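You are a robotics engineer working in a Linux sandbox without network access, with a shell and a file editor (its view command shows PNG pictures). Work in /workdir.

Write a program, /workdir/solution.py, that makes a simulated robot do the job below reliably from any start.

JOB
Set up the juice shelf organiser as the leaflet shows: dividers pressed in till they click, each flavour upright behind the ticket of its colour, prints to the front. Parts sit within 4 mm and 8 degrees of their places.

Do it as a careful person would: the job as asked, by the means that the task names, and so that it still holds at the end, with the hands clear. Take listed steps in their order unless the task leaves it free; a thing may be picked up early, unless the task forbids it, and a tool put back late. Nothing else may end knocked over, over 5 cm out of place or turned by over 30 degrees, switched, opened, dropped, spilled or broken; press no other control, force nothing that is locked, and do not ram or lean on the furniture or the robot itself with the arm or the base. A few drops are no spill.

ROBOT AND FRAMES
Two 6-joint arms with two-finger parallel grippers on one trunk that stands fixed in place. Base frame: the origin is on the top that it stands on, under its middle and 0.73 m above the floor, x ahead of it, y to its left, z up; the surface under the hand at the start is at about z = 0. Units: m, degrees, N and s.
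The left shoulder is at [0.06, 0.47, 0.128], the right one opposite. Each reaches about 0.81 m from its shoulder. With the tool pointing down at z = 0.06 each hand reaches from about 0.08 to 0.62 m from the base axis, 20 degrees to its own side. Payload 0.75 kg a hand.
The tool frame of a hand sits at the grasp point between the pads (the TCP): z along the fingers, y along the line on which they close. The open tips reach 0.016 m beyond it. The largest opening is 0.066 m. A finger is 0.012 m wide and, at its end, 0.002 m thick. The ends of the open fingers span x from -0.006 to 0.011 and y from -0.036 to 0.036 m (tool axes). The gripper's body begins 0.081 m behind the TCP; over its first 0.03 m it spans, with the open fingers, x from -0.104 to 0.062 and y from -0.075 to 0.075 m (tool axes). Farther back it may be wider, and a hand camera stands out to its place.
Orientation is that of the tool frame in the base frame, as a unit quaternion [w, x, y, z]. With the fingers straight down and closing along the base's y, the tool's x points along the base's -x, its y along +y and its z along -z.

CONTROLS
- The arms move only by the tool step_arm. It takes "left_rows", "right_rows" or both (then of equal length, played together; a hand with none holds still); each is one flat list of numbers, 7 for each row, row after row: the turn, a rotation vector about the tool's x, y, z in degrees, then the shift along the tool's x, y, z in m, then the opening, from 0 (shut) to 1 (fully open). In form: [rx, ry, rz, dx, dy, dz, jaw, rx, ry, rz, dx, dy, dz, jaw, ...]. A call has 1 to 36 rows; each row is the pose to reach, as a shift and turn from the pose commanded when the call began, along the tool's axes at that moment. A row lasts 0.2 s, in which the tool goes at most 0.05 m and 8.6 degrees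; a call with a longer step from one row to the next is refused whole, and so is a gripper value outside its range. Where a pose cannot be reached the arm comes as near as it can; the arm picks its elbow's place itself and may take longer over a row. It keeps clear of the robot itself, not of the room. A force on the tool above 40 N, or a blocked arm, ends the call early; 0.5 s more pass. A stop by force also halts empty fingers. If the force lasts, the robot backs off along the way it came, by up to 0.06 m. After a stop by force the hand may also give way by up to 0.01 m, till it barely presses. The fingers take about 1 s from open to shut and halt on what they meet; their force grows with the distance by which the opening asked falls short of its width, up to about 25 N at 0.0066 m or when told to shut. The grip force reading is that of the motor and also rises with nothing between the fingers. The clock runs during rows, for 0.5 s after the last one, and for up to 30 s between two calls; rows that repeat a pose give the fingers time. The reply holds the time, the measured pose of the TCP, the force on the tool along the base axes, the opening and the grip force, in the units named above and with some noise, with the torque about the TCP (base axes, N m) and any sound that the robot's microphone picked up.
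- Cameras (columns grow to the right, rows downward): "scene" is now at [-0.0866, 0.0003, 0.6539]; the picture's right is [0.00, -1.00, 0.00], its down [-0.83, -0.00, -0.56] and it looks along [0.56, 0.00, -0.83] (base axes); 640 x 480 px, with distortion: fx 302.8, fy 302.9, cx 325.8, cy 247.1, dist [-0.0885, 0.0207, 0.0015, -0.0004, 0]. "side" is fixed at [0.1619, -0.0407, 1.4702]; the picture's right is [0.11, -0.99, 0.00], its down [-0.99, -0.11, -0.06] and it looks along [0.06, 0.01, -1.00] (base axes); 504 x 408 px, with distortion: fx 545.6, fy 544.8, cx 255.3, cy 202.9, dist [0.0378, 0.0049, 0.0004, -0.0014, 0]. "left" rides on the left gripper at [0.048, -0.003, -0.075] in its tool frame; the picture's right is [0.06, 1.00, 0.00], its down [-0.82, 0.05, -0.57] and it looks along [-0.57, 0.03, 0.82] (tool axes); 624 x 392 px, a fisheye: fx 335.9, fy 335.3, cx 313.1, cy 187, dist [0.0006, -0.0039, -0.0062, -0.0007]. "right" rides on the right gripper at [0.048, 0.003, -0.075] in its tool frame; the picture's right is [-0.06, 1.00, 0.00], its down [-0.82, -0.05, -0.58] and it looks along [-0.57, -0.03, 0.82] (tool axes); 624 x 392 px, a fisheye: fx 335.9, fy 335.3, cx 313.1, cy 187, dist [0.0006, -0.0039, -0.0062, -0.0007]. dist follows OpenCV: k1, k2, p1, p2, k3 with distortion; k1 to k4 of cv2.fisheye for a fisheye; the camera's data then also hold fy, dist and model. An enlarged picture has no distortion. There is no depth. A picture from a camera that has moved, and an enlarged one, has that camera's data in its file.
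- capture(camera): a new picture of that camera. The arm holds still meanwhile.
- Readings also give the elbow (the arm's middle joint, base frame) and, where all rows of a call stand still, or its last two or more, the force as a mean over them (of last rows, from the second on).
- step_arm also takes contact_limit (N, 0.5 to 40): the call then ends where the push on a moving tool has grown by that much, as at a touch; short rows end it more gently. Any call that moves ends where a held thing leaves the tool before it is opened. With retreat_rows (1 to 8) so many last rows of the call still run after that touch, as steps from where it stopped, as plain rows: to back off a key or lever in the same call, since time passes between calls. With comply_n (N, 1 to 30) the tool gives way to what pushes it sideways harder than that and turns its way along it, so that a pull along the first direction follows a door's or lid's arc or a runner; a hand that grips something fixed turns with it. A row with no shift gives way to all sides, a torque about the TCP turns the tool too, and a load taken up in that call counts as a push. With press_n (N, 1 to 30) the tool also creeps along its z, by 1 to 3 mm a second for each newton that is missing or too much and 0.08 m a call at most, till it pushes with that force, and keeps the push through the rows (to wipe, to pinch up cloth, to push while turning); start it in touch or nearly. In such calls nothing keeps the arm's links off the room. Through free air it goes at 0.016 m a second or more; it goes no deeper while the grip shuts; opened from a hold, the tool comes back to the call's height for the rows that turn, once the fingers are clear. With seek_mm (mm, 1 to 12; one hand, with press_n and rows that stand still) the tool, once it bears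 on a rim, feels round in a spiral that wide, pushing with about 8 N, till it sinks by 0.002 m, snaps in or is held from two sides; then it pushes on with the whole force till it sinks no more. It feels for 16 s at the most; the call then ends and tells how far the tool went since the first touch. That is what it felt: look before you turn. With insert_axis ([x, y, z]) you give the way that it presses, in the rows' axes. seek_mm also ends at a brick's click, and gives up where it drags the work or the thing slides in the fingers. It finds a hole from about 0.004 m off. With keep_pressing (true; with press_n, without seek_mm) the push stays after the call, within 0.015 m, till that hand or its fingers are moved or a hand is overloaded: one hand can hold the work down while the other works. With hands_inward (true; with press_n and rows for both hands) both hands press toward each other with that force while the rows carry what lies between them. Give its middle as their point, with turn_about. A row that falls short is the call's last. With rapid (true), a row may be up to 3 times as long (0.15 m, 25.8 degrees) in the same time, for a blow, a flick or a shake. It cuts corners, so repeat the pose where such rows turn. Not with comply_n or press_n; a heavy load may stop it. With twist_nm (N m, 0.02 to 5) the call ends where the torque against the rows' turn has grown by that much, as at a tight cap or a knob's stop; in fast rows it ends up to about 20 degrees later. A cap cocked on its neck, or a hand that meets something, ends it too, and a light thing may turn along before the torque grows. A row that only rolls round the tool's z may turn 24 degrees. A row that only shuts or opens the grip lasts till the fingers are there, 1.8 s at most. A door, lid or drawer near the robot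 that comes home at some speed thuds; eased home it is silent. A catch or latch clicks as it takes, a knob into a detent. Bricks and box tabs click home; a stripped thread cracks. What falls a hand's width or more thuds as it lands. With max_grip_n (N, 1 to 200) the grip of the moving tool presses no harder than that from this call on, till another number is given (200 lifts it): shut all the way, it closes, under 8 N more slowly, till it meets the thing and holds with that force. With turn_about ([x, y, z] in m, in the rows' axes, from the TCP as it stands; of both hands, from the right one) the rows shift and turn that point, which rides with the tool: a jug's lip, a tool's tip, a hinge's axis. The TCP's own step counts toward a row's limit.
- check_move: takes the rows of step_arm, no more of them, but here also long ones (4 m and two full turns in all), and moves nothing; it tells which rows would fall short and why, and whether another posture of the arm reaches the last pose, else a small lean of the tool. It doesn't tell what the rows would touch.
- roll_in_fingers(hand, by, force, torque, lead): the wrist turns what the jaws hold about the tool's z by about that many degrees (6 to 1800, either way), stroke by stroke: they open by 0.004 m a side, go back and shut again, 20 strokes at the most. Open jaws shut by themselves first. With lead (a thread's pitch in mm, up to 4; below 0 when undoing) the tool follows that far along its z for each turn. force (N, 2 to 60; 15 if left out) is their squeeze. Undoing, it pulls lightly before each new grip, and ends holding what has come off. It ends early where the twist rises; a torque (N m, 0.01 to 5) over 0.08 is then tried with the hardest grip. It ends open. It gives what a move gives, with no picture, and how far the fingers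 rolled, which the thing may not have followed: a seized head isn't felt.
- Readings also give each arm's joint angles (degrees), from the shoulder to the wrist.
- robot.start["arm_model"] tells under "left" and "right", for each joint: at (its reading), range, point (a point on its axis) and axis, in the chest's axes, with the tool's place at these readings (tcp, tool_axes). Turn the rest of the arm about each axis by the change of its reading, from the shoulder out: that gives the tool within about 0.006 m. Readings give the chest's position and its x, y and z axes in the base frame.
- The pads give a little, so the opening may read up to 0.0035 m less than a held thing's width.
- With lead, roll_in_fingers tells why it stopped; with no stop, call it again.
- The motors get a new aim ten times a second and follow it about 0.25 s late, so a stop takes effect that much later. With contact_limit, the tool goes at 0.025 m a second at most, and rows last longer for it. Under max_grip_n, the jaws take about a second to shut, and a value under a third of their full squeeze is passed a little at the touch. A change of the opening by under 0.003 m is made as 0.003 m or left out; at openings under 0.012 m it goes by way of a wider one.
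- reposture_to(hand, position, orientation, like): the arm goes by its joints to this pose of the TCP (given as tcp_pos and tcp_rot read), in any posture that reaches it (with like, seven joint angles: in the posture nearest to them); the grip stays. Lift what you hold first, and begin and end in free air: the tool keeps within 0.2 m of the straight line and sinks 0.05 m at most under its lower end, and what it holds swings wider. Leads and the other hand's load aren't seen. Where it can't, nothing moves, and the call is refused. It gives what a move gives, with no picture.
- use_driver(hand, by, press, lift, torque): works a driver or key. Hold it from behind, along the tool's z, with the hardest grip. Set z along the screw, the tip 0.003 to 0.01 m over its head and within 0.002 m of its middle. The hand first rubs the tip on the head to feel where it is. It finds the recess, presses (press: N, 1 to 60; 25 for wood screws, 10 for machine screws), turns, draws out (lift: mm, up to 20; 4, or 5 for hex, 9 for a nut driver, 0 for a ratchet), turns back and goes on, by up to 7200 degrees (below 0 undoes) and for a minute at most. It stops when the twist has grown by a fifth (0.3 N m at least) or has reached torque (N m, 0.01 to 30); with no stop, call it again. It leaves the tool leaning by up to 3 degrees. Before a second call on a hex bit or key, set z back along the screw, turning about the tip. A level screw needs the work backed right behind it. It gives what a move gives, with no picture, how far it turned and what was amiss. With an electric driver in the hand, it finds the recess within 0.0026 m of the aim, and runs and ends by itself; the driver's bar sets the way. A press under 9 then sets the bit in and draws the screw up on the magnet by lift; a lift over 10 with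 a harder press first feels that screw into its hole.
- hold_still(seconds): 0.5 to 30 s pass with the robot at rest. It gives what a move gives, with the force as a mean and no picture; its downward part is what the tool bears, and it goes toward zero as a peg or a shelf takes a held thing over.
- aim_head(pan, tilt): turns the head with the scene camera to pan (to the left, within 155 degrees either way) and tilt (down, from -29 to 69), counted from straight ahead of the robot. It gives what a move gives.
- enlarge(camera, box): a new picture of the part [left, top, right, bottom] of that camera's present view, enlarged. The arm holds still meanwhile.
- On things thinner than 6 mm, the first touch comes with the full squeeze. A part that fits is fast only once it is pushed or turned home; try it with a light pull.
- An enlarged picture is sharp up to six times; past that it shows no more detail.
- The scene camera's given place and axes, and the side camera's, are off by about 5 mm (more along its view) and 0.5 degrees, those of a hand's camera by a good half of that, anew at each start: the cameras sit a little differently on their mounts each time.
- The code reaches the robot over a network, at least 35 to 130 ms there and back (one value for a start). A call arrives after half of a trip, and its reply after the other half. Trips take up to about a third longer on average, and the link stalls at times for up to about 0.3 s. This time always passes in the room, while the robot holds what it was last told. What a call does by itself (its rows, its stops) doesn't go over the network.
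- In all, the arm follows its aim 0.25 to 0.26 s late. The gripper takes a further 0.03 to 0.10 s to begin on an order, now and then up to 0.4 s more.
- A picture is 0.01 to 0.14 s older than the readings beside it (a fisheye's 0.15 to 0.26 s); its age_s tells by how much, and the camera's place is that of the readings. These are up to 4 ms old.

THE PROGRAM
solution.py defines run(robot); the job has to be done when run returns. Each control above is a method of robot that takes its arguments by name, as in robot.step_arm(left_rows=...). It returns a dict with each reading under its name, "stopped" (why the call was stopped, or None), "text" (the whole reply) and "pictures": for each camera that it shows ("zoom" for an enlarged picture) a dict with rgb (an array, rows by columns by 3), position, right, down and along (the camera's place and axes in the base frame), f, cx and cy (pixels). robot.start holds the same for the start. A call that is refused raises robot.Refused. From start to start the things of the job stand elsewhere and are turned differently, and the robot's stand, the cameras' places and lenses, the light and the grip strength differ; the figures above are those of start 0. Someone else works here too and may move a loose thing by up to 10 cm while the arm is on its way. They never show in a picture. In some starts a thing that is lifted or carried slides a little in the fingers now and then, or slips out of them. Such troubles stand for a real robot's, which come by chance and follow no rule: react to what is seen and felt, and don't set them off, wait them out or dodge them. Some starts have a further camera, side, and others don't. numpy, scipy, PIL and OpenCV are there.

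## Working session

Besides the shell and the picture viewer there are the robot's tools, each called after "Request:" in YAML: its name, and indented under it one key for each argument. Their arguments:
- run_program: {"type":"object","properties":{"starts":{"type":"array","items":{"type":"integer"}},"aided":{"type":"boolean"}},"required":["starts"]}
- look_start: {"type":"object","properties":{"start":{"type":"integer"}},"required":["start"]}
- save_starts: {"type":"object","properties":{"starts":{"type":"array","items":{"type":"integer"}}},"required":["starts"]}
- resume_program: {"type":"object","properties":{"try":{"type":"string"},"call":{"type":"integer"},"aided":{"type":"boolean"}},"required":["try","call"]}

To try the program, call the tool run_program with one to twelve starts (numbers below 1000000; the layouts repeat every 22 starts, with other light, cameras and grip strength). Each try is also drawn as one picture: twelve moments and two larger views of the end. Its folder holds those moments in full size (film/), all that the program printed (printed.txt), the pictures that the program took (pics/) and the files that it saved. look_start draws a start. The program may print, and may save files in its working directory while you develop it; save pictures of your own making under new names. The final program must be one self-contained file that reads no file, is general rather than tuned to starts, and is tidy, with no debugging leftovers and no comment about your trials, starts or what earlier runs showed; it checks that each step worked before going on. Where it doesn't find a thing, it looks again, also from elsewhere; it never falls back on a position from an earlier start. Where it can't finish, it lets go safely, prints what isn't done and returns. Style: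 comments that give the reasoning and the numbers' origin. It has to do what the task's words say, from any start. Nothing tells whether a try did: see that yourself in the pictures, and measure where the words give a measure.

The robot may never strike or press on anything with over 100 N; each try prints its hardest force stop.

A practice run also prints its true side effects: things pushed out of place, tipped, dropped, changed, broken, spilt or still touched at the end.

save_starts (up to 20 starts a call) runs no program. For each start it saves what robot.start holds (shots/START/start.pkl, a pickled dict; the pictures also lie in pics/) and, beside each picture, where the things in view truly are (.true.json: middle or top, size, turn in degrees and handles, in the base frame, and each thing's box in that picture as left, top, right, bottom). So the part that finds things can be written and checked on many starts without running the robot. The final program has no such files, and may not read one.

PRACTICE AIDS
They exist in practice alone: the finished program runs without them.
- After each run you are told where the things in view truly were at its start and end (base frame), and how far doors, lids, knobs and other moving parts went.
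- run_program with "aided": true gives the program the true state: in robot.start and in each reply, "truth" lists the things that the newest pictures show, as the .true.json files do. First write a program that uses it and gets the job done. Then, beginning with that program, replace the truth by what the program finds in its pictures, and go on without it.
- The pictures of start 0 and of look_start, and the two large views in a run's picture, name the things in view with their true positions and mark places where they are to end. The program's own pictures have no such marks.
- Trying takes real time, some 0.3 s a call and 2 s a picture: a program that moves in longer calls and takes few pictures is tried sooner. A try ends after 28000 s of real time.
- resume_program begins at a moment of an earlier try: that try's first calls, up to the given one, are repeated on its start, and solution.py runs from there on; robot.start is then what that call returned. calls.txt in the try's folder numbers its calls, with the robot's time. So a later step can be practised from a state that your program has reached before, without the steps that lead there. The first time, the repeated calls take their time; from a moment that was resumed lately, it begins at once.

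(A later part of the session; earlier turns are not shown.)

```bash
cd /workdir; cat src/h_world.py
```

```text
# ------------------------------------------------------------------ what is known of the table


def pointing_down(x, y, z, yaw=0.0):
    return flat_pose(x, y, z, yaw) @ turn(EY, math.pi)


class Head:
    """The scene camera.  It is aimed once, so that its pose can be learned."""

    def __init__(self, robot, pan, tilt):
        self.robot = robot
        robot.aim_head(pan=pan, tilt=tilt)
        self.wide = robot.capture(camera="scene")["pictures"]["scene"]
        self.nominal = camera_pose(self.wide)
        self.rig = Rig(self.nominal)

    def enlarged(self, box):
        zoom = self.robot.enlarge(camera="scene", box=box)["pictures"]["zoom"]
        return View(zoom["rgb"], zoom["f"], (zoom["cx"], zoom["cy"]), self.rig, inv(self.nominal) @ camera_pose(zoom))

    def picture(self, point, radius):
        c = apply(inv(self.rig.T), point)
        xy, (k1, k2) = c[:2] / c[2], self.wide["dist"][:2]
        uv = xy * (1 + k1 * (xy @ xy) + k2 * (xy @ xy) ** 2) * self.wide["f"] + [self.wide["cx"], self.wide["cy"]]
        half = min(200, max(40, radius / c[2] * self.wide["f"]))
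        return self.enlarged(box_around(uv, 4 * half / 3, half, *self.wide["rgb"].shape[1::-1]))

    def whole_table(self):
        """Twelve enlarged pictures as one; those in the middle come first and set the brightness."""
        cells = sorted(itertools.product(range(4), range(3)), key=lambda c: abs(c[0] - 1.5) + 0.6 * abs(c[1] - 1))
        tiles = [self.enlarged([34 + 144 * i, 70 + 108 * j, 184 + 144 * i, 182 + 108 * j]) for i, j in cells]
        return reproject(tiles, self.rig, np.eye(4), 1100, (1100, 660), (2200, 1210))


class World:
    """The robot, and where the things are believed to be."""

    def __init__(self, robot, pan, tilt):
        self.arms = [Arm(robot, "left"), Arm(robot, "right")]
        for arm in self.arms:
            arm.reposture(arm.joints(self.parking(arm)))
        self.head = Head(robot, pan, tilt)
        # The head's post leans back from its foot by 12 degrees or more.
        self.fixed = [Body(POST_FOOT, np.eye(4), margin=5 * MM), Body(POST, shift(x=6 * MM) @ turn(EY, -12 * DEG), margin=8 * MM)]
        self.deck = self.tray = self.board = self.leaflet = self.table = None
        self.things, self.lanes = [], FLAVOURS
        self.ghosts = []  # where lost things were; the arms keep clear of that till the head has looked
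        self.mirages = []  # shadows and dark corners that the head has taken for back stops
        self.missing = [Body(CARTON, None, name + " carton", name) for name in FLAVOURS * 2]
        self.missing += [Body(STOP, None, "back stop", "stop") for _ in LANES]

    @property
    def flats(self):
        return [body for body in (self.deck, self.tray, self.board) if body]

    def bodies(self, *without):
        return [b for b in self.flats + [self.leaflet] + self.things if b and b not in without]

    def robot_bodies(self):
        return [body for arm in self.arms for body in arm.bodies()] + self.fixed[:1]

    def other(self, arm):
        return self.arms[arm is self.arms[0]]

    def space(self, arm):
        return Space(arm, self.bodies() + self.ghosts + self.fixed + self.other(arm).bodies())

    def own_space(self, arm, *without):
        """The space that an arm will have when the other is parked."""
        return Space(arm, self.bodies(*without) + self.fixed + self.other(arm).bodies()[:1])

    def move_flat(self, flat, T):
        for body in self.things:
            if body.on is flat:
                body.T = T @ inv(flat.T) @ body.T
        flat.T = T

    def add(self, body):
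        body.on = next((flat for flat in self.flats if level_at(body.middle, [flat]) > 0), None)
        self.things.append(body)

    def lose(self, body):
        self.things = [b for b in self.things if b is not body]
        self.missing.append(body)
        self.ghosts.append(body.at(body.T))

    def vacant_slots(self, shape):
        """The poses in which a plate can be put back on the tray."""
        slots = [b for b in stock_on(self.tray.T) if b.shape is shape]
        return [b.T @ turn(EZ, a) for b in slots for a in (0, math.pi)
                if all(np.linalg.norm(b.middle - other.middle) > 0.015 for other in self.things)]

    # -- moving about

    def travel(self, arm, T, margin=15 * MM):
        goal, space, opening = arm.joints(T), self.space(arm), max(arm.opening, arm.jaw * FULL_OPENING)
        for least in (margin, margin / 2) if goal is not None else ():
            legs = space.route(arm.q, goal, opening, arm.load, least)
            if legs:
                arm.local = np.eye(4) if apart(arm.T, T)[0] > 0.05 else arm.local
                return arm.follow(*legs)
        raise Trouble(f"no clear way for the {arm.hand} hand")

    @staticmethod
    def parking(arm):
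        """Out to the side, where the arm hides nothing of the table from the head."""
        return pointing_down(0.27, 0.48 * arm.side, 0.28)

    def park(self, arm):
        if apart(arm.T, self.parking(arm))[0] > 0.03:
            self.travel(arm, self.parking(arm))
        if not arm.in_step:
            arm.reposture(arm.q)

    # -- looking with the head

    def picture_table(self):
        for arm in self.arms:
            self.park(arm)
        self.table, self.ghosts = None, []
        self.table = self.head.whole_table()
        self.table.blockers = self.robot_bodies()
        return self.table

    def first_survey(self):
        view = self.picture_table()
        deck = find_deck(view)
        tray, board = find_tray_and_board(view, [deck[1]])
        if min(deck[0], tray[0]) < 0.45:
            raise Trouble("can't make out the deck and the tray")
        level_camera(view, [fit for fit in (deck, tray, board) if fit and fit[0] > 0.55])
        self.deck, self.tray, self.board = deck[1], Body(TRAY, tray[1].T, "tray"), board and board[1]
        self.leaflet = find_leaflet(view, self.flats)[1]
        self.leaflet.margin = 3 * MM
        self.fixed.append(Body(WALL, level_part(self.leaflet.T), margin=0.01))
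        for body in stock_on(self.tray.T):
            self.add(body)
        self.search(view)
        # A ticket's colour is in the band along its top; the leaflet's view from above shows each lane's.
        tickets = [body for body in self.things if body.shape is TICKET]
        bands = [patch_on(ticket.T, (-22, 22), -2.4, (33, 42)) for ticket in tickets]
        for ticket, name in zip(tickets, flavours_at(view, bands, self.things)):
            ticket.name, ticket.tint = name + " ticket", name
        panels = [patch_on(self.leaflet.T, (x - 7, x + 7), -0.5, (42, 68)) for x in (125, 151.5, 178)]
        self.lanes = flavours_at(view, panels, self.things)
        view.made.clear()

    def search(self, view, mirages=()):
        """Looks for the things that are missing, first where they were last."""
        for body in [b for b in self.missing if b.shape in PLATES]:
            trial, others = body.at(body.T), self.bodies()
            beliefs = [near_to(trial, body.T, 1.5 * MM, 1.5 * DEG)]
            align([view], [trial], others, [trial], beliefs, (6, 4, 3, 3), 250)
            if evidence([view], trial, others)[1] > 0.4 and unsteadiness(trial, self.flats) < 0.016:
                self.missing.remove(body)
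                self.add(body)
        for shape in (CARTON, STOP):
            wanted = [body.tint for body in self.missing if body.shape is shape]
            for found in find_loose(view, wanted, self.bodies() + list(mirages), self.bodies() if shape is STOP else self.flats):
                body = next(b for b in self.missing if b.shape is shape and b.tint == found.tint)
                self.missing.remove(body)
                body.T = found.T
                self.add(body)
                if shape is CARTON:
                    turn_dot_back(view, body, self.bodies())

    def survey(self):
        """Checks that each thing is where it is believed to be, and looks for those that aren't."""
        view = self.picture_table()
        for flat in self.flats:
            others = self.bodies(flat)
            share, found, loose = best_fit(view, flat.shape, [flat.T], others, flat.name, (6, 4, 3, 3))
            if share < 0.6:
                others = [b for b in others if b.on is not flat]
                share, found, loose = max((share, found, loose), find_again(view, flat, others), key=lambda f: f[0])
            if share > 0.4:
                self.move_flat(flat, moved_for(view, found, loose.T))
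        for body in list(self.things):
            trial, others = body.at(body.T), self.bodies(body)
            # In the deck, the head sees a ticket only edge on.
            if seen_share(view, body, others) > 0.35 and not (body.shape is TICKET and body.on is self.deck):
                align([view], [trial], others, [trial], [near_to(trial, body.T, 2 * MM, 1.5 * DEG)], (6, 4, 3, 3), 250)
                if evidence([view], trial, others)[1] < 0.15:
                    self.lose(body)
        self.ghosts = []
        self.search(view, self.mirages)
        view.made.clear()
        self.hunt()

    def hunt(self):
        """Looks with the hands' cameras for what the head hasn't found, first where things hide the top from it."""
        spots = np.array([(x, y, 0.02) for x in np.arange(0.05, 0.66, 0.02) for y in np.arange(-0.6, 0.61, 0.02)])
        worth = 0.1 + hidden(spots, self.head.rig.T[:3, 3], self.bodies())
        worth *= ~hidden(spots, 5 * EZ, [b for b in self.bodies() + self.robot_bodies() if b.shape is not TRAY])
        worth *= apply(inv(self.leaflet.T), spots)[:, 1] < 0
        for body in (b for b in self.missing if b.T is not None):
            worth += 1.0 * (np.linalg.norm(spots[:, :2] - body.middle[:2], axis=1) < 0.1)
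        near = np.array([np.linalg.norm(spots - spot, axis=1) < 0.09 for spot in spots])
        for _ in range(14):
            if not self.missing:
                return
            k = (near @ worth).argmax()
            worth[near[k]] *= 0.3
            arm = self.stand_off(spots[near[k]], EZ)
            if arm:
                view = self.look(arm)
                self.search(view)
                worth[view.shows(view.project(spots), 30) & ~hidden(spots, view.T[:3, 3], self.bodies() + view.blockers)] *= 0.1
        self.mirages = []

    # -- looking with a hand

    def stand_off(self, points, normals):
        """Takes a free hand to where its camera sees most of some points on faces, and returns that arm, or None."""
        options = []
        for arm in (arm for arm in self.arms if not arm.held):
            for q in self.viewpoints(arm, points.mean(0), 8, -0.2):
                eye = (arm.tool_at(q) @ arm.fisheye_mount)[:3, 3]
                facing = np.maximum(0, (normals * unit(eye - points)).sum(1)) * ~hidden(points, eye, self.bodies())
                options.append((facing.sum() / math.dist(eye, points.mean(0)), arm, q))
        if not options:
            return None
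        _, arm, q = max(options, key=lambda option: option[0])
        self.park(self.other(arm))
        self.travel(arm, arm.tool_at(q), 0.025)
        return arm

    def fix_rig(self, view, flat, spread):
        """Fits the camera's pose to a flat thing and the parts that stand in its slots.  Returns whether it could."""
        others, guess = self.bodies(), view.rig.T
        seen = [flat] + [b for b in self.things if b.on is flat and b.shape in PLATES and tilt_of(b.T) < DEG]

        def tried(T):
            view.rig.T = T
            align([view], seen, others, [view.rig], [near_to(view.rig, guess, *spread)], (10, 6, 4, 3, 3), 400)
            share, count = support([view], flat, others, 1.6)
            return share * (count > 25), view.rig.T

        found = [tried(guess)]
        if found[0][0] < 0.8:
            view.rig.T = guess
            cameras = slide(view, seen, others, 70, np.radians([-2, 0, 2]), (0.98, 1, 1.02), 4)
            found += [tried(camera @ inv(view.mount)) for camera in cameras]
        share, T = max(found, key=lambda f: f[0])
        view.rig.T = T if share > 0.58 else guess
        return share > 0.58

    def look(self, arm, flat=None, point=None):
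        """A picture from the hand.  A flat thing in it tells the tool's height and lean, and where that thing lies."""
        view = arm.picture(point, 1.0)
        modelled, arm.local = view.rig.T, np.eye(4)
        view.blockers = hand_bodies(modelled, arm.opening)[:2] + arm.bodies()[7:]
        if flat:
            if not self.fix_rig(view, flat, ((6 * MM, 6 * MM, 2 * MM), (0.3 * DEG, 0.3 * DEG, 2 * DEG))):
                raise Trouble(f"the {flat.name} isn't where it was")
            T = level_part(modelled @ inv(view.rig.T) @ flat.T)
            view.rig.T = T @ inv(flat.T) @ view.rig.T
            self.move_flat(flat, T)
            arm.local = view.rig.T @ inv(modelled)
        view.blockers = hand_bodies(arm.T, arm.opening)[:2]
        return view

    def head_view(self, point, flat):
        """The head's close view of a place by a flat thing, as a list that is empty if it can't be matched to that."""
        view = self.head.picture(point, 0.1).on(Rig(self.head.rig.T))
        view.blockers = self.robot_bodies()
        matched = self.fix_rig(view, flat, (3 * MM, (0.1 * DEG, 0.1 * DEG, 0.5 * DEG)))
        view.blockers = [body for arm in self.arms for body in arm.bodies()[:7]]
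        return [view] if matched else []

    def look_at(self, arm, body):
        """Finds a thing's pose from close by, before the hand goes for it."""
        slotted = body.on and body.shape in PLATES and tilt_of(body.T) < 5 * DEG
        view = self.look(arm, body.on if slotted or body.on is self.deck else None, body.middle)
        was, others = body.T, self.bodies(body)
        if slotted:
            share = best_of([view], body, [was], others, lambda b: [near_to(b, was, 0.6 * MM, 0.5 * DEG)], (6, 4, 3, 3))
        else:
            share = self.refit(view, body)
        if body.shape is STOP and (share < 0.55 or tilt_of(body.T) > 5 * DEG):
            # From the head, a black thing's attitudes are easily taken for each other.
            unseen = np.zeros(view.rgb.shape[:2], np.float32)
            for blocker in view.blockers + [b for b in others if b.tint]:
                silhouette(view, blocker, unseen)
            fits = fit_near(view, "stop", view.project(apply(was, STOP.middle)), others, others, unseen)
            total, better, trial = max(fits + [(*settle_fit([view], body, others, others, (3,)), body)], key=lambda f: f[0])
            share, body.T = better, trial.T
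        if share < 0.3:
            body.T = was
            self.mirages += [body.at(was)] if body.shape is STOP else []
            self.lose(body)
            raise Trouble(f"the {body.name} isn't where it was")
        if body.shape is CARTON:
            turn_dot_back(view, body, others)

    def refit(self, view, body):
        """Fits a loose thing that is within 2 cm or so of its believed pose."""
        was, others = body.T, self.bodies(body)

        def beliefs(trial):
            return [near_to(trial, trial.T, 10 * MM, 6 * DEG), rests(trial, others, 1.5 * MM)]

        reach = min(150, 0.025 * view.f / np.linalg.norm(body.middle - view.T[:3, 3]))
        cameras = slide(view, [body], others, reach, np.radians([-6, -3, 0, 3, 6]), (0.94, 0.97, 1, 1.03, 1.06), 4)
        share = best_of([view], body, [was] + [view.T @ inv(camera) @ was for camera in cameras], others, beliefs)
        tipped = [nudge(body.T, np.r_[0, 0, 0, s * axis * 4 * DEG]) for axis in body.T[:3, :2].T for s in (-1, 1)]
        top = apply(body.T, body.shape.corners.max(0) * EZ)
        tipped = [shift(*top - apply(T, body.shape.corners.max(0) * EZ)) @ T for T in tipped]
        return best_of([view], body, [body.T] + tipped, others, beliefs) if share < 0.6 else share

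    def look_in_hand(self, arm, views):
        """Finds how the held thing sits in the fingers.  It may have swung about the pads or slid down."""
        T, body, soft = arm.T, arm.held, arm.held.shape is CARTON
        pads, was = T @ shift(*PADS), T @ inv(arm.grip.tool)
        squeeze = 1 - np.abs(arm.grip.tool[:3, 1]) * (1 - arm.opening / (arm.grip.width + 0.5 * MM))
        seen = Body(carton_shape(squeeze) if soft else body.shape, was)

        def beliefs(slack):
            # The pads hold a plate square to them; a carton gives, and a back stop may be caught by its rib.
            cocked = 1.0 if soft else 0.3 if body.shape in PLATES else 0.4 * slack
            spread = np.array([slack * MM, 0.5 * MM, slack * MM, cocked * DEG, slack * DEG, max(0.5, cocked) * DEG])
            return lambda trial: [([trial], lambda P: between(np.eye(4), inv(pads) @ P @ inv(was) @ pads) / spread)]

        def slid(angles, drops):
            return [shift(z=-drop * MM) @ pads @ turn(EY, a * DEG) @ inv(pads) @ was for a in angles for drop in drops]

        share = best_of(views, seen, [was], self.bodies(), beliefs(1.0))
        for starts in (slid((0, -3, 3), (-3, 0, 3)), slid((0, -6, 6, -11, 11, -17, 17, -24, 24), (0, 5, 10))):
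            trial = seen.at(was)
            better = best_of(views, trial, starts, self.bodies(), beliefs(5.0))
            if better > share + 0.05:
                share, seen = better, trial
            if share > 0.55:
                break
        if share > 0.2:
            arm.grip = arm.grip._replace(tool=inv(seen.T) @ T)
        return share

    # -- learning the arms

    def viewpoints(self, arm, target, count, slope=-0.42):
        """Postures, as unlike as can be, from which the hand's camera sees a point from above the cartons.
        A line of sight with a slope of -0.42 to the tool's axis passes between the open fingertips."""
        space, found, sight = self.own_space(arm), [], unit([slope, 0, 1])
        outward = unit((target - arm.shoulder[:3, 3]) * [1, 1, 0])
        for distance in (0.29, 0.34, 0.4):
            for yaw, lean, aside in itertools.product(range(0, 360, 30), (-20, 0, 20, 35), (-20, 0, 20)):
                R = rot(np.cross(outward, EZ) * lean * DEG + outward * aside * DEG) @ pointing_down(0, 0, 0, yaw * DEG)[:3, :3]
                T = pose(R, target - R @ (distance * sight + arm.fisheye_mount[:3, 3]))
                q = arm.joints(T)
                if q is not None and T[2, 3] > TALLEST + 0.06 and (R @ sight)[2] < -0.7 and space.gap(q, FULL_OPENING) > 0.029:
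                    found.append(q)
            if len(found) > 8 * count:
                break
        found = np.reshape(found, (-1, 6))
        chosen = [found[np.abs(found[:, 3:] - [0, 1.5, 0]).sum(1).argmin()]] if len(found) else []
        while len(chosen) < min(count, len(found)):
            gaps = np.linalg.norm((found[:, None] - chosen) * [1, 1, 1, 1, 1, 0.3], axis=2).min(1)
            chosen.append(found[gaps.argmax()])
        return sorted(chosen, key=lambda q: q[5] * np.sign(np.mean(chosen, axis=0)[5] - arm.q[5] + 1e-6))

    def sight_camera(self, arm, view, anchor):
        """Finds the tool's pose from one of its pictures of a flat thing, for the arm's model."""
        guess, known = view.rig.T, len(arm.sightings)
        seen = [b for b in self.bodies(self.leaflet) if b is anchor or known == 0]
        reach, rolls = (170, np.arange(-8, 9, 2)) if known == 0 else (60, np.arange(-4, 5, 2))
        best = (0.0, None, None)
        for camera in slide(view, seen, self.bodies(), reach, np.radians(rolls), (0.92, 0.96, 1, 1.04, 1.08), 3):
            view.rig.T = camera @ inv(view.mount)
            beliefs = [near_to(view.rig, guess, 0.02, 4 * DEG)]
            align([view], seen, self.bodies(), [view.rig], beliefs, (16, 10, 6), most=300)
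            covariance = align([view], [anchor], self.bodies(), [view.rig], beliefs, (4, 3, 3))
            share, count = support([view], anchor, self.bodies())
            best = max(best, (share * (count > 100), view.rig.T, covariance), key=lambda b: b[0])
        share, T, covariance = best
        if share > 0.6:
            if anchor is not self.deck:
                # Only the height and the tilt count in full: the head can't place it exactly beside the deck.
                lever = np.cross(EZ, T[:3, 3] - anchor.T[:3, 3])
                loose = np.array([np.r_[4 * MM * EX, 0, 0, 0], np.r_[4 * MM * EY, 0, 0, 0], np.r_[lever, EZ] * 0.5 * DEG])
                covariance = covariance + loose.T @ loose
            return T, covariance
        return None

    def seat_camera(self, arm, views):
        """Finds how the camera sits on the hand, from the open fingers.  They alone stay sharp in the mean picture."""
        here = shift(z=1)  # any place off the top will do
        mean = np.mean([view.rgb for view in views], axis=0).astype(np.uint8)
        view = View(mean, views[0].f, views[0].centre, Rig(here), inv(arm.camera_error) @ views[0].mount)
        fingers = hand_bodies(here, arm.opening)[:2]
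        found = []
        for camera in slide(view, fingers, fingers, 60, (-0.01, 0, 0.01), np.arange(0.88, 1.16, 0.02), 3):
            view.rig.T = camera @ inv(view.mount)
            align([view], fingers, fingers, [view.rig], [near_to(view.rig, here, 6 * MM, 0.4 * DEG)], (12, 6, 3, 3, 3))
            found.append((sum(support([view], finger, fingers)[0] for finger in fingers), view.rig.T))
        arm.camera_error = inv(here) @ max(found, key=lambda f: f[0])[1]

    def calibrate(self, arm):
        """The readings are some degrees off.  Pictures of the deck and of the nearer plate tell by how much."""
        arm.fingers(FULL_OPENING)
        plate = min(self.flats[1:], key=lambda body: np.linalg.norm(body.middle - arm.shoulder[:3, 3]))
        shots = []
        for anchor, count in ((self.deck, 4), (plate, 2)):
            for q in self.viewpoints(arm, anchor.middle, count):
                self.travel(arm, arm.tool_at(q), 0.028)
                shots.append((arm.picture(), arm.q, anchor))
        self.seat_camera(arm, [view for view, _, _ in shots])
        for view, q, anchor in shots:
            view.rig.T, view.mount = arm.modelled(q), arm.camera_error @ view.mount
            view.blockers = hand_bodies(view.rig.T, arm.opening)[:2]
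            sighting = self.sight_camera(arm, view, anchor)
            if sighting:
                arm.learn(q, *sighting)
        if len(arm.sightings) < 3:
            raise Trouble(f"the {arm.hand} hand's camera doesn't make out the deck")

    def get_ready(self):
        self.first_survey()
        for arm in self.arms:
            self.calibrate(arm)
            self.park(arm)
        # The arms were measured against the deck, so it must not have been moved meanwhile.
        if not any(apart(view.rig.T, self.head.rig.T)[0] < 5 * MM for view in self.head_view(self.deck.middle, self.deck)):
            raise Trouble("the deck isn't where it was")
        self.hunt()
```

```bash
cd /workdir; cat src/b_vision.py src/c_parts.py
```

```text
# ------------------------------------------------------------------ shapes


class Solid:
    """A convex piece: the hull of some points, grown by the radius of its rounded edges."""

    def __init__(self, points, radius=0.0):
        self.core, self.radius = np.asarray(points, float), radius
        hull = ConvexHull(self.core)
        eq = hull.equations
        first = np.sort(np.unique(np.round(eq, 5) + 0.0, axis=0, return_index=True)[1])
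        self.planes = eq[first] - [0, 0, 0, radius]
        self.triangles = [(self.core[s], e[:3]) for s, e in zip(hull.simplices, eq)]
        self.edges = []
        for i, others in enumerate(hull.neighbors):
            for k, j in enumerate(others):
                if i < j and eq[i, :3] @ eq[j, :3] < 0.9995:
                    a, b = self.core[np.delete(hull.simplices[i], k)]
                    self.edges.append((a, b, eq[i, :3], eq[j, :3]))
        self.middle = (self.core.min(0) + self.core.max(0)) / 2
        self.size = np.linalg.norm(self.core - self.middle, axis=1).max() + radius


def block(x0, x1, y0, y1, z0, z1, radius=0.0):
    """A box between the given faces, in millimetres."""
    r = radius
    corners = list(itertools.product((x0 + r, x1 - r), (y0 + r, y1 - r), (z0 + r, z1 - r)))
    return Solid(np.array(corners) * MM, r * MM)


def prism(half_width, outline, radius=0.0):
    """A plate across x whose (y, z) outline is given in millimetres."""
    return Solid(np.array([(s * (half_width - radius), y, z) for y, z in outline for s in (-1, 1)]) * MM,
                 radius * MM)


def frame_lines(middle, u, v, shade=0):
    """The sides of a rectangle (middle and half sides in mm) that is drawn on the face looking along u x v.
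    Shade is 1 where it is lighter than its surroundings, -1 where darker, else 0."""
    m, u, v = (np.array(a, float) * MM for a in (middle, u, v))
    n = unit(np.cross(u, v))
    return [(m + a - b, m + a + b, n, unit(a), shade) for a, b in ((u, v), (-u, v), (v, u), (-v, u))]


class Shape:
    """Convex pieces and drawn lines, with the points along their edges that are looked for in pictures.
    Shade is as for lines, but of the outline.  A crisp shape shows its creases as plainly as its outline.
    No edge has less than the `fewest` points: of a plate seen edge on, the short edges tell the most."""
    PITCH = 1.5 * MM

    def __init__(self, solids, lines=(), shade=0, crisp=False, fewest=1):
        self.solids, self.crisp = solids, crisp
        self.corners = np.vstack([s.core + s.radius * np.sign(s.core - s.middle) for s in solids])
        self.middle = (self.corners.min(0) + self.corners.max(0)) / 2
        self.size = np.linalg.norm(self.corners - self.middle, axis=1).max()
        rows = []
        edges = [(a, b, n1, n2, unit(n1 + n2), s.radius, k, shade)
                 for k, s in enumerate(solids) for a, b, n1, n2 in s.edges]
        for a, b, n1, n2, out, radius, k, sign in edges + [(a, b, n, n, o, 0, -1, s) for a, b, n, o, s in lines]:
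            count = max(fewest, round(np.linalg.norm(b - a) / self.PITCH))
            for t in (np.arange(count) + 0.5) / count:
                rows.append(np.r_[a + t * (b - a), unit(b - a), n1, n2, out, radius, k, sign])
        self.samples = np.array(rows)
        rims = self.samples[self.samples[:, 16] >= 0][::3]
        self.rim = np.vstack([rims[:, :3] + rims[:, 15:16] * rims[:, 12:15]] + [s.core for s in solids])
        self._skin = None

    @property
    def skin(self):
        """Points about 4 mm apart on the surface, and their normals."""
        if self._skin is None:
            rows = []
            for s in self.solids:
                for plane in s.planes:
                    n = plane[:3]
                    u = unit(np.cross(n, EX if abs(n[0]) < 0.9 else EY))
                    v = np.cross(n, u)
                    a, b = (np.linspace(w.min(), w.max(), 2 + int(np.ptp(w) / (4 * MM)))
                            for w in (s.core @ u, s.core @ v))
                    p = (a[:, None, None] * u + b[None, :, None] * v - plane[3] * n).reshape(-1, 3)
                    p = p[depth_in(s.planes, p) < 0.2 * MM]
                    rows.append(np.c_[p, np.tile(n, (len(p), 1))])
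            rims = self.samples[self.samples[:, 16] >= 0][::2]
            rows.append(np.c_[rims[:, :3] + rims[:, 15:16] * rims[:, 12:15], rims[:, 12:15]])
            self._skin = np.vstack(rows)
        return self._skin


def depth_in(planes, points):
    """Below zero inside a convex piece; outside, a lower bound of the distance to it."""
    return (planes[:, :3] @ points.T + planes[:, 3:]).max(0)


class Body:
    """A shape at a pose.  Moves keep `margin` further from it.  It rides `on` a flat thing, or on none."""

    def __init__(self, shape, T, name="", tint=None, margin=0.0, on=None):
        self.shape, self.T, self.name, self.tint, self.margin, self.on = shape, T, name, tint, margin, on

    def at(self, T):
        return Body(self.shape, T, self.name, self.tint, self.margin)

    @property
    def middle(self):
        return apply(self.T, self.shape.middle)

    @property
    def corners(self):
        return apply(self.T, self.shape.corners)


def hidden(points, eye, bodies, owner=None, pieces=None):
    """Which points lie behind a body, seen from the eye.  A point's own convex piece doesn't count;
    lines are drawn on the first piece."""
    out = np.zeros(len(points), bool)
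    rays = unit(points - eye)
    for body in bodies:
        to = body.middle - eye
        near = np.flatnonzero(~out & (to @ to - np.maximum(rays @ to, 0) ** 2 < body.shape.size ** 2))
        if not len(near):
            continue
        back = inv(body.T)
        p, e = apply(back, points[near]), apply(back, eye)
        for k, solid in enumerate(body.shape.solids):
            # Pieces are shrunk a little, so that an edge lying on one isn't hidden by it.
            at_p = solid.planes[:, :3] @ p.T + solid.planes[:, 3:] + 0.35 * MM
            rate = (solid.planes[:, :3] @ e + solid.planes[:, 3] + 0.35 * MM)[:, None] - at_p
            t = -at_p / np.where(np.abs(rate) < 1e-12, 1e-12, rate)
            enter = np.where(rate < -1e-12, t, 0).max(0).clip(0)
            hit = enter < np.where(rate >= -1e-12, t, 1).min(0).clip(None, 1)
            if body is owner:
                hit &= np.maximum(pieces[near], 0) != k
            out[near[hit]] = True
    return out


# ------------------------------------------------------------------ pictures


def camera_pose(picture):
    axes = np.array([picture["right"], picture["down"], picture["along"]], float).T
    u, _, vt = np.linalg.svd(axes)
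    return pose(u @ vt, picture["position"])


class View:
    """A picture without distortion.  Its camera sits at `mount` on `rig`, which has a pose T.
    `blockers` are the parts of the robot that may stand in the way."""

    def __init__(self, rgb, f, centre, rig, mount=None, blockers=()):
        self.rgb, self.f, self.centre = rgb, f, np.array(centre, float)
        self.rig, self.mount, self.blockers = rig, np.eye(4) if mount is None else mount, list(blockers)
        self.size = np.array(rgb.shape[1::-1])
        self.made = {}

    @property
    def T(self):
        return self.rig.T @ self.mount

    def on(self, rig):
        """The same picture, with its camera on another rig."""
        twin = copy.copy(self)
        twin.rig = rig
        return twin

    def level(self, blur):
        """Square roots of the colours, which even out dim and bright starts, smoothed by `blur` pixels."""
        if blur not in self.made:
            roots = np.sqrt(self.rgb.astype(np.float32) + 2)
            roots /= max(4.0, float(np.percentile(roots[::4, ::4], 80)))
            self.made[blur] = cv2.GaussianBlur(roots, (0, 0), blur)
        return self.made[blur]

    def project(self, points):
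        c = apply(inv(self.T), points)
        return c[..., :2] / np.maximum(c[..., 2:], 1e-3) * self.f + self.centre

    def rays(self, uv):
        uv = np.asarray(uv, float)
        return np.concatenate([(uv - self.centre) / self.f, np.ones(uv.shape[:-1] + (1,))], -1) @ self.T[:3, :3].T

    def on_level(self, uv, z):
        """Where the rays of pixels meet the height z."""
        rays, eye = self.rays(uv), self.T[:3, 3]
        return eye + rays * ((z - eye[2]) / rays[..., 2])[..., None]

    def shows(self, uv, border=3):
        return ((uv > border) & (uv < self.size - 1 - border)).all(-1)


def lookup(image, uv):
    """The image at sub-pixel places; uv has the shape (rows, columns, 2)."""
    uv = uv.astype(np.float32)
    return cv2.remap(image, uv[..., 0], uv[..., 1], cv2.INTER_LINEAR, borderMode=cv2.BORDER_REPLICATE)


# ------------------------------------------------------------------ fitting shapes to pictures


class Outline:
    """The edge points of one body that one view should show, about `gap` pixels apart."""

    def __init__(self, view, body, others, gap=5.0, most=500):
        self.view, self.body = view, body
        T, eye = body.T, view.T[:3, 3]
        scale = view.f / np.linalg.norm(body.middle - eye)
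        stride = max(1, round(gap / (Shape.PITCH * scale)))
        s = body.shape.samples[::stride]
        sight = unit(apply(inv(T), eye) - s[:, :3])
        front1, front2 = (s[:, 6:9] * sight).sum(1), (s[:, 9:12] * sight).sum(1)
        keep = (np.maximum(front1, front2) > 0.03) & (np.abs((s[:, 3:6] * sight).sum(1)) < 0.99)
        keep &= (s[:, 16] >= 0) | (front1 > 0.15)
        keep &= view.shows(view.project(apply(T, s[:, :3])), 4)
        s, sight, rim = s[keep], sight[keep], (np.minimum(front1, front2) <= 0.03)[keep]
        # A rounded edge is seen where the line of sight grazes it if it is a rim, else at its middle.
        across = unit(np.cross(s[:, 3:6], sight))
        across *= np.where((across * s[:, 12:15]).sum(1) < 0, -1, 1)[:, None]
        points = apply(T, s[:, :3] + s[:, 15:16] * np.where(rim[:, None], across, s[:, 12:15]))
        across = across @ T[:3, :3].T
        blockers = [b for b in others if b is not body] + view.blockers + [body]
        keep = np.flatnonzero(~hidden(points, eye, blockers, body, s[:, 16]) & (points[:, 2] > -3 * MM))
        spacing = Shape.PITCH * stride * max(1.0, len(keep) / most)
        keep = keep[np.linspace(0, len(keep) - 1, min(most, len(keep))).astype(int)]
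        self.points, s, across = points[keep], s[keep], across[keep]
        self.tangent, self.across = s[:, 3:6] @ T[:3, :3].T, across
        self.length = spacing * np.sqrt(1 - (s[:, 3:6] * sight[keep]).sum(1) ** 2)  # as seen, for each point
        self.drawn = s[:, 16] < 0
        beyond = self.points + 1.2 * MM * across + 0.2 * unit(self.points - eye)
        self.outer = rim[keep] & ~self.drawn & ~hidden(beyond, eye, [body])
        self.shade = np.where(self.drawn | self.outer, s[:, 17], 0)
        self.plain = self.drawn | self.outer | body.shape.crisp
        self.uv = view.project(self.points)
        along = unit(view.project(self.points + 0.2 * MM * self.tangent) - self.uv)
        self.normal = along[:, ::-1] * [1, -1]
        outward = view.project(self.points + 0.2 * MM * across) - self.uv
        self.normal *= np.where((self.normal * outward).sum(1) < 0, -1, 1)[:, None]

    def __len__(self):
        return len(self.points)

    def search(self, reach):
        """The three strongest edges within `reach` pixels across each point: offsets and strengths (0 to 1)."""
        step = 1.0 if reach <= 12 else 2.0
        offsets = np.arange(-math.ceil(reach / step) - 2, math.ceil(reach / step) + 3) * step
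        line = self.uv[:, None] + offsets[None, :, None] * self.normal[:, None]
        side = 2.0 * self.normal[:, None, ::-1] * [1, -1]
        image = self.view.level(0.8 * step)
        profile = sum(lookup(image, line + k * side) for k in (-1, 0, 1)) / 3
        slope = (profile[:, 2:] - profile[:, :-2]) / 2
        size = np.linalg.norm(slope, axis=2)
        size[slope.sum(2) * self.shade[:, None] > 0] *= 0.15  # the wrong side is the lighter one
        a, b, c = size[:, :-2], size[:, 1:-1], size[:, 2:]
        peaks = np.where((b >= a) & (b > c), b, 0)
        place = offsets[2:-2] + step * 0.5 * (a - c) / np.minimum(a - 2 * b + c, -1e-9) * (peaks > 0)
        best = np.argsort(-peaks / (1 + 0.5 * (offsets[2:-2] / reach) ** 2), axis=1)[:, :3]
        # Grain makes slopes of up to 0.008 a pixel; 0.04 is a plain edge.
        strength = np.clip((np.take_along_axis(peaks, best, 1) - 0.008) / 0.032, 0, 1)
        self.offsets, self.strength = np.take_along_axis(place, best, 1), np.sqrt(strength)

    def slopes(self, origin):
        """Pixels across the edge for each unit of a nudge of the points about `origin`."""
        T = self.view.T
        c = apply(inv(T), self.points)
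        g = np.c_[self.normal, -(self.normal * c[:, :2]).sum(1) / c[:, 2]] * self.view.f / c[:, 2:]
        g = g @ T[:3, :3].T
        return np.c_[g, np.cross(self.points - origin, g)]

    def met(self, within=1.3):
        """For each point, how well the picture has an edge there (0 to 1)."""
        self.search(3)
        return (self.strength * np.exp(-0.5 * (self.offsets / within) ** 2)).max(1)


def near_to(item, T, metres, radians):
    """A belief that the pose of a body or rig is near T: spreads along and about the base axes."""
    spread = np.r_[np.broadcast_to(metres, 3), np.broadcast_to(radians, 3)]
    T = T.copy()
    return [item], lambda P: between(T, P) / spread


def align(views, seen, others, free, beliefs, reaches=(12, 6, 3, 3), most=500):
    """Moves the bodies and rigs in `free` till the edges of the bodies in `seen` lie on those of the pictures.
    A belief is a list of free items and a function of their poses that gives errors in units of their spread.
    Returns the covariance of the nudges."""
    index = {id(item): slice(6 * k, 6 * k + 6) for k, item in enumerate(free)}
    count = 6 * len(free)
    H = np.eye(count)
    for reach in reaches:
        H0, g0 = np.eye(count), np.zeros(count)
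        for items, errors in beliefs:
            poses = [item.T for item in items]
            e = errors(*poses)
            J = np.zeros((len(e), count))
            for k, item in enumerate(items):
                if id(item) in index:
                    J[:, index[id(item)]] = np.array(
                        [errors(*poses[:k], nudge(item.T, d), *poses[k + 1:]) - e for d in 1e-4 * np.eye(6)]).T / 1e-4
            H0, g0 = H0 + J.T @ J, g0 - J.T @ e
        rows, offsets, strength = [np.zeros((0, count))], [np.zeros((0, 3))], [np.zeros((0, 3))]
        for view, body in itertools.product(views, seen):
            if id(view.rig) not in index and id(body) not in index:
                continue
            line = Outline(view, body, others, most=most)
            if len(line) < 4:
                continue
            line.search(reach)
            J = np.zeros((len(line), count))
            if id(body) in index:
                J[:, index[id(body)]] += line.slopes(body.T[:3, 3])
            if id(view.rig) in index:
                J[:, index[id(view.rig)]] -= line.slopes(view.rig.T[:3, 3])
            rows.append(J)
            offsets.append(line.offsets)
            # Creases inside a body are fainter than rims and drawn lines, and mislead a search from afar.
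            strength.append(line.strength * np.where(line.plain, 1.0, 0.4 * (reach < 6))[:, None])
        J, offsets, strength = np.vstack(rows), np.vstack(offsets), np.vstack(strength)
        d = np.zeros(count)
        for width in np.geomspace(0.6 * reach, max(0.7, 0.2 * reach), 6):
            miss = offsets - (J @ d)[:, None]
            weight = strength / (1 + (miss / width) ** 2) ** 2
            pick = weight.argmax(1)[:, None]
            w = np.take_along_axis(weight, pick, 1)[:, 0] / max(1.5, width) ** 2
            H = H0 + (J * w[:, None]).T @ J
            d = np.linalg.solve(H, g0 + J.T @ (w * np.take_along_axis(offsets, pick, 1)[:, 0]))
        for item in free:
            item.T = nudge(item.T, d[index[id(item)]])
    return np.linalg.inv(H)


def support(views, body, others, within=1.3):
    """The share of a body's rims and drawn lines that the pictures bear out, and how many points tell so."""
    met = []
    for view in views:
        line = Outline(view, body, others)
        if len(line):
            met.append(line.met(within)[line.plain])
    met = np.concatenate(met + [np.zeros(0)])
    return (float(met.mean()) if len(met) else 0.0), len(met)


def edge_maps(image, plain):
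    """How well each pixel is an edge across each of 12 directions: of any kind, and growing lighter that way.
    A slope of `plain` counts in full."""
    gx, gy = (cv2.Sobel(image, cv2.CV_32F, i, 1 - i, scale=1 / 8) for i in (1, 0))
    total = np.sqrt((gx * gx + gy * gy).sum(2)) + 1e-6
    maps = np.zeros((12, 2) + total.shape, np.float32)
    for k in range(6):
        g = gx * math.cos(k * math.pi / 6) + gy * math.sin(k * math.pi / 6)
        size = np.sqrt((g * g).sum(2))
        size, rising = np.minimum(size / plain, 1) * (size / total) ** 3, g.sum(2) > 0
        maps[k], maps[k + 6] = (size, size * rising), (size, size * ~rising)
    return maps


def edge_bins(outward, shade):
    n = outward * np.where(shade > 0, -1, 1)[:, None]
    return np.round(np.arctan2(n[:, 1], n[:, 0]) / (math.pi / 6)).astype(int) % 12


def slide(view, seen, others, reach, rolls=(0.0,), scales=(1.0,), count=1):
    """Coarse search: the best shifts, rolls and scalings of the bodies' outlines in the picture, within `reach`
    pixels.  Each comes as the pose that the camera would have, were it the camera that is off."""
    lines = [Outline(view, body, others, gap=8, most=250) for body in seen]
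    lines = [line for line in lines if len(line)]
    if not lines:
        return []
    clear = np.concatenate([line.plain for line in lines])
    uv, normal, points, shade = (np.concatenate([getattr(line, key) for line in lines])[clear]
                                 for key in ("uv", "normal", "points", "shade"))
    if len(uv) < 8:
        return []
    k = 3  # the search runs on a picture this many times smaller
    small = cv2.resize(view.level(1.6), None, fx=1 / k, fy=1 / k, interpolation=cv2.INTER_AREA)
    r = math.ceil(reach / k)
    maps = np.pad(edge_maps(small, 0.05), ((0, 0), (0, 0), (2 * r + 40,) * 2, (2 * r + 40,) * 2), constant_values=0.15)
    middle, found = uv.mean(0), []
    for roll, scale in itertools.product(rolls, scales):
        R = rot(EZ * roll)[:2, :2]
        moved = middle + scale * (uv - middle) @ R.T
        bins = edge_bins(normal @ R.T, shade)
        cells = np.clip(np.round((moved + 0.5) / k - 0.5).astype(int), -30, view.size // k + 30) + r + 40
        score = sum(maps[b, int(s != 0), y:y + 2 * r + 1, x:x + 2 * r + 1] for b, s, (x, y) in zip(bins, shade, cells))
        tops = np.argwhere(score == cv2.dilate(score, np.ones((5, 5))))
        for y, x in tops[np.argsort(-score[tuple(tops.T)])[:count]]:
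            found.append((score[y, x] / len(uv), roll, scale, k * np.array([x - r, y - r])))
    out = []
    T, target = view.T, points.mean(0)
    for score, roll, scale, offset in sorted(found, key=lambda f: -f[0]):
        if all(np.linalg.norm(offset - other) > 4 * k for _, other in out) and len(out) < count:
            was, now = unit(view.rays(middle)), unit(view.rays(middle + offset))
            R = rot(np.cross(now, was)) @ rot(-roll * now)
            eye = target + (T[:3, 3] - target) / scale
            out.append((pose(R @ T[:3, :3], eye), offset))
    return [T for T, _ in out]


# ------------------------------------------------------------------ the things of the job
# Sizes are in millimetres and were measured in enlarged pictures of the parts.  Every part has its origin in the
# middle of its underside, z up and its front towards -y, as it will stand in the deck.

LANES = (-66, 0, 66)
SLOTS = (-99, -33, 33, 99)
FLAVOURS = ("guava", "litchi", "orange")
HOLDER_SOCKETS = ((85, -25), (85, 45), (85, 115))
RACK_SLOTS = (3, -33, -69, -105)
BAR_SLOTS = (75, 0, -75)


def ring_lines(middle, u, v, sides):
    """A light disc, drawn on the face that looks along u x v."""
    m, u, v = (np.array(a, float) * MM for a in (middle, u, v))
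    rim = [math.cos(a) * u + math.sin(a) * v for a in np.linspace(0, 2 * math.pi, sides + 1)]
    return [(m + a, m + b, unit(np.cross(u, v)), unit(a + b), 1) for a, b in zip(rim, rim[1:])]


def deck_shape():
    lines = []
    for x in LANES:
        for side in (-14, 14):
            lines += frame_lines((x + side, 6, 16.2), (2, 0, 0), (0, 66, 0), 1)
        # The holes' dark walls begin under a chamfer of 1.6 mm.
        lines += frame_lines((x, -66, 14.4), (25.3, 0, 0), (0, 2.3, 0), -1)
        lines += frame_lines((x, 36, 14.4), (8.3, 0, 0), (0, 11.3, 0), -1)
    for x in SLOTS:
        lines += frame_lines((x, 0, 14.4), (2.3, 0, 0), (0, 70.3, 0), -1)
    return Shape([block(-112, 112, -80, 80, 0, 16)], lines)


def tray_shape(stock=()):
    lines = [line for x, y in HOLDER_SOCKETS for line in frame_lines((x, y, 20.1), (9.9, 0, 0), (0, 12.9, 0), -1)]
    return Shape([block(-130, 130, -150, 150, 0, 8), block(-109, 109, -116, -94, 8, 22),
                  block(-113.3, 11.3, -12.4, 142.6, 8, 22), block(68, 102, -45, 135, 8, 20), *stock], lines, crisp=True)


def carton_shape(squeeze=(1, 1, 1)):
    """The body of a carton with its prints, scaled as a grip squeezes it."""
    lines, (w, d, _) = [], np.multiply(squeeze, (23, 18.5, 0))
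    for s in (-1, 1):
        lines += ring_lines((0, d * s, 65), (-19 * squeeze[0] * s, 0, 0), (0, 0, 19), 16)
        lines += frame_lines((w * s, 0, 66), (0, 15 * squeeze[1] * s, 0), (0, 0, 19), 1)
        for a, b, n in (((2 - w, d, 25.5), (w - 2, d, 25.5), EY), ((w, 2 - d, 25.5), (w, d - 2, 25.5), EX)):
            lines.append((np.array(a) * [s, s, 1] * MM, np.array(b) * [s, s, 1] * MM, s * n, EZ, 1))
    return Shape([block(-w, w, -d, d, 0, 120, 1.8)], lines)


def carton_marks():
    """Points on a carton with their normals, and whether each has the flavour's colour (1) or is pale (0)."""
    rows = [(x, y, 120, 0, 0, 1, 1) for x, y in ((0, 0), (-13, 11), (13, -11), (0, 10), (0, -10))]
    for s in (-1, 1):
        wide = [(x, z, 1) for x in (-17, 0, 17) for z in (33, 92, 114)] + [(-19, 14, 0), (19, 14, 0), (0, 4, 0)]
        wide += [(16 * math.cos(a), 65 + 16 * math.sin(a), 0) for a in np.radians([0, 135, 180, 225, 270, 315])]
        rows += [(-s * x, 18.5 * s, z, 0, s, 0, own) for x, z, own in wide]
        narrow = [(y, z, own) for y in (-10, 0, 10) for z, own in ((12, 0), (36, 1), (55, 0), (76, 0), (98, 1))]
        rows += [(23 * s, y, z, s, 0, 0, own) for y, z, own in narrow]
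    return np.array(rows, float) * [MM, MM, MM, 1, 1, 1, 1]


def finger_shape(side):
    """One finger of a shut hand, in the tool's frame: the wedge of the last 50 mm, the loop and the carriage."""
    def piece(*levels):
        return Solid(np.array([(x, side * y, z) for z, xs, ys in levels for x in xs for y in ys]) * MM)

    wedge = ((16, (-1.4, 8.5), (-0.1, 1.4)), (-34, (-20.6, 18.5), (5.1, 23.8)))
    shape = Shape([piece(*wedge), piece(wedge[1], (-50, (-27, 28), (6.5, 27.5)), (-62, (-26, 28), (7, 27.5))),
                   piece((-62, (-20, 20), (7, 27)), (-82, (-20, 20), (7, 27)))])
    # Only the wedge's straight edges are exact enough to measure by.
    shape.samples = shape.samples[(shape.samples[:, 16] == 0) & (shape.samples[:, 2] > -33 * MM)]
    return shape


def plate_across_y(half_thickness, outline):
    return Solid(np.array([(x, y, z) for x, z in outline for y in (-half_thickness, half_thickness)]) * MM)


DECK, TRAY, CARTON, CARTON_MARKS = deck_shape(), tray_shape(), carton_shape(), carton_marks()
BOARD = Shape([block(-130, 130, -150, 150, 0, 8)], crisp=True)
WOOD_PATCH = Shape(BOARD.solids, shade=1)
DIVIDER = Shape([prism(2, [(-69.5, 0.5), (69.5, 0.5), (69.5, 35.8), (53.8, 51.5), (-53.8, 51.5), (-69.5, 35.8)], 0.5)],
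                fewest=12)
TICKET = Shape([block(-25, 25, -2, 2, 0, 46, 0.5)], fewest=12)
PLATES = (DIVIDER, TICKET)
STOCKED = tray_shape([Solid(part.solids[0].core + np.array([x, y, 8]) * MM, 0.5 * MM)
                      for part, xs, y in ((DIVIDER, RACK_SLOTS, 65), (TICKET, BAR_SLOTS, -105)) for x in xs])
STOP = Shape([block(-18, 18, -14, -10, 10.5, 72.5, 1), block(-18, 18, -14, 14, 10.5, 15.5, 1),
              block(-8, 8, -11, 11, 0, 12, 1), prism(3, [(-11, 14), (12.3, 14), (12.3, 15.5), (-11, 55)], 0.7)],
             shade=-1)
# An A3 sheet; its dark rectangle is the view from above, with the lanes' colours in it.
LEAFLET = Shape([block(-210, 210, 0, 3, 0, 297)], frame_lines((150.5, 0, 65), (45.5, 0, 0), (0, 0, 32.5), -1) +
                [line for x in (-150, 50) for line in frame_lines((x, 0, 74), (50.3, 0, 0), (0, 0, 65.5))] +
                frame_lines((150, 0, 74), (50.3, 0, 0), (0, 0, 65.5))[::2])
LEAFLET_LEAN = 30 * DEG
FINGERS = {side: finger_shape(side) for side in (-1, 1)}
# The rail, the body, the hand camera on its stalk, and the housing opposite on its bracket.
PALM = Shape([block(-28, 22, -75, 75, -106, -80), block(-40, 30, -23, 23, -140, -86),
              plate_across_y(9, [(40, -85), (51, -74), (62, -85), (51, -96), (22, -93), (22, -85)]),
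              plate_across_y(23, [(-76, -143), (-61, -118), (-101, -95), (-118, -123)]),
              block(-72, -38, -15, 15, -138, -113)])


def column(radius, z0, z1):
    """An upright eight-sided block, in millimetres."""
    angles = np.radians(22.5 + 45 * np.arange(8))
    return Solid(np.array([(1.083 * radius * math.cos(a), 1.083 * radius * math.sin(a), z)
                           for a in angles for z in (z0, z1)]) * MM)


# The rest of the robot, a little larger than it looks in the scene camera.
WRIST = Shape([column(38, -228, -140)])
FOREARM = Shape([block(-32, 32, -36, 36, -28, 275)])
UPPER_ARM = Shape([block(-28, 28, -38, 38, -25, 325), block(-28, 92, -38, 38, 268, 332)])
PEDESTAL = Shape([column(103, 0, 12), column(72, 0, 84), column(54, 84, 158), block(-200, -60, -58, 58, 0, 76)])
POST_FOOT, POST = Shape([column(53, 0, 45)]), Shape([column(22, 0, 600)])
WALL = Shape([block(-1000, 1000, 185, 300, 0, 900)])  # from the leaflet's foot
```

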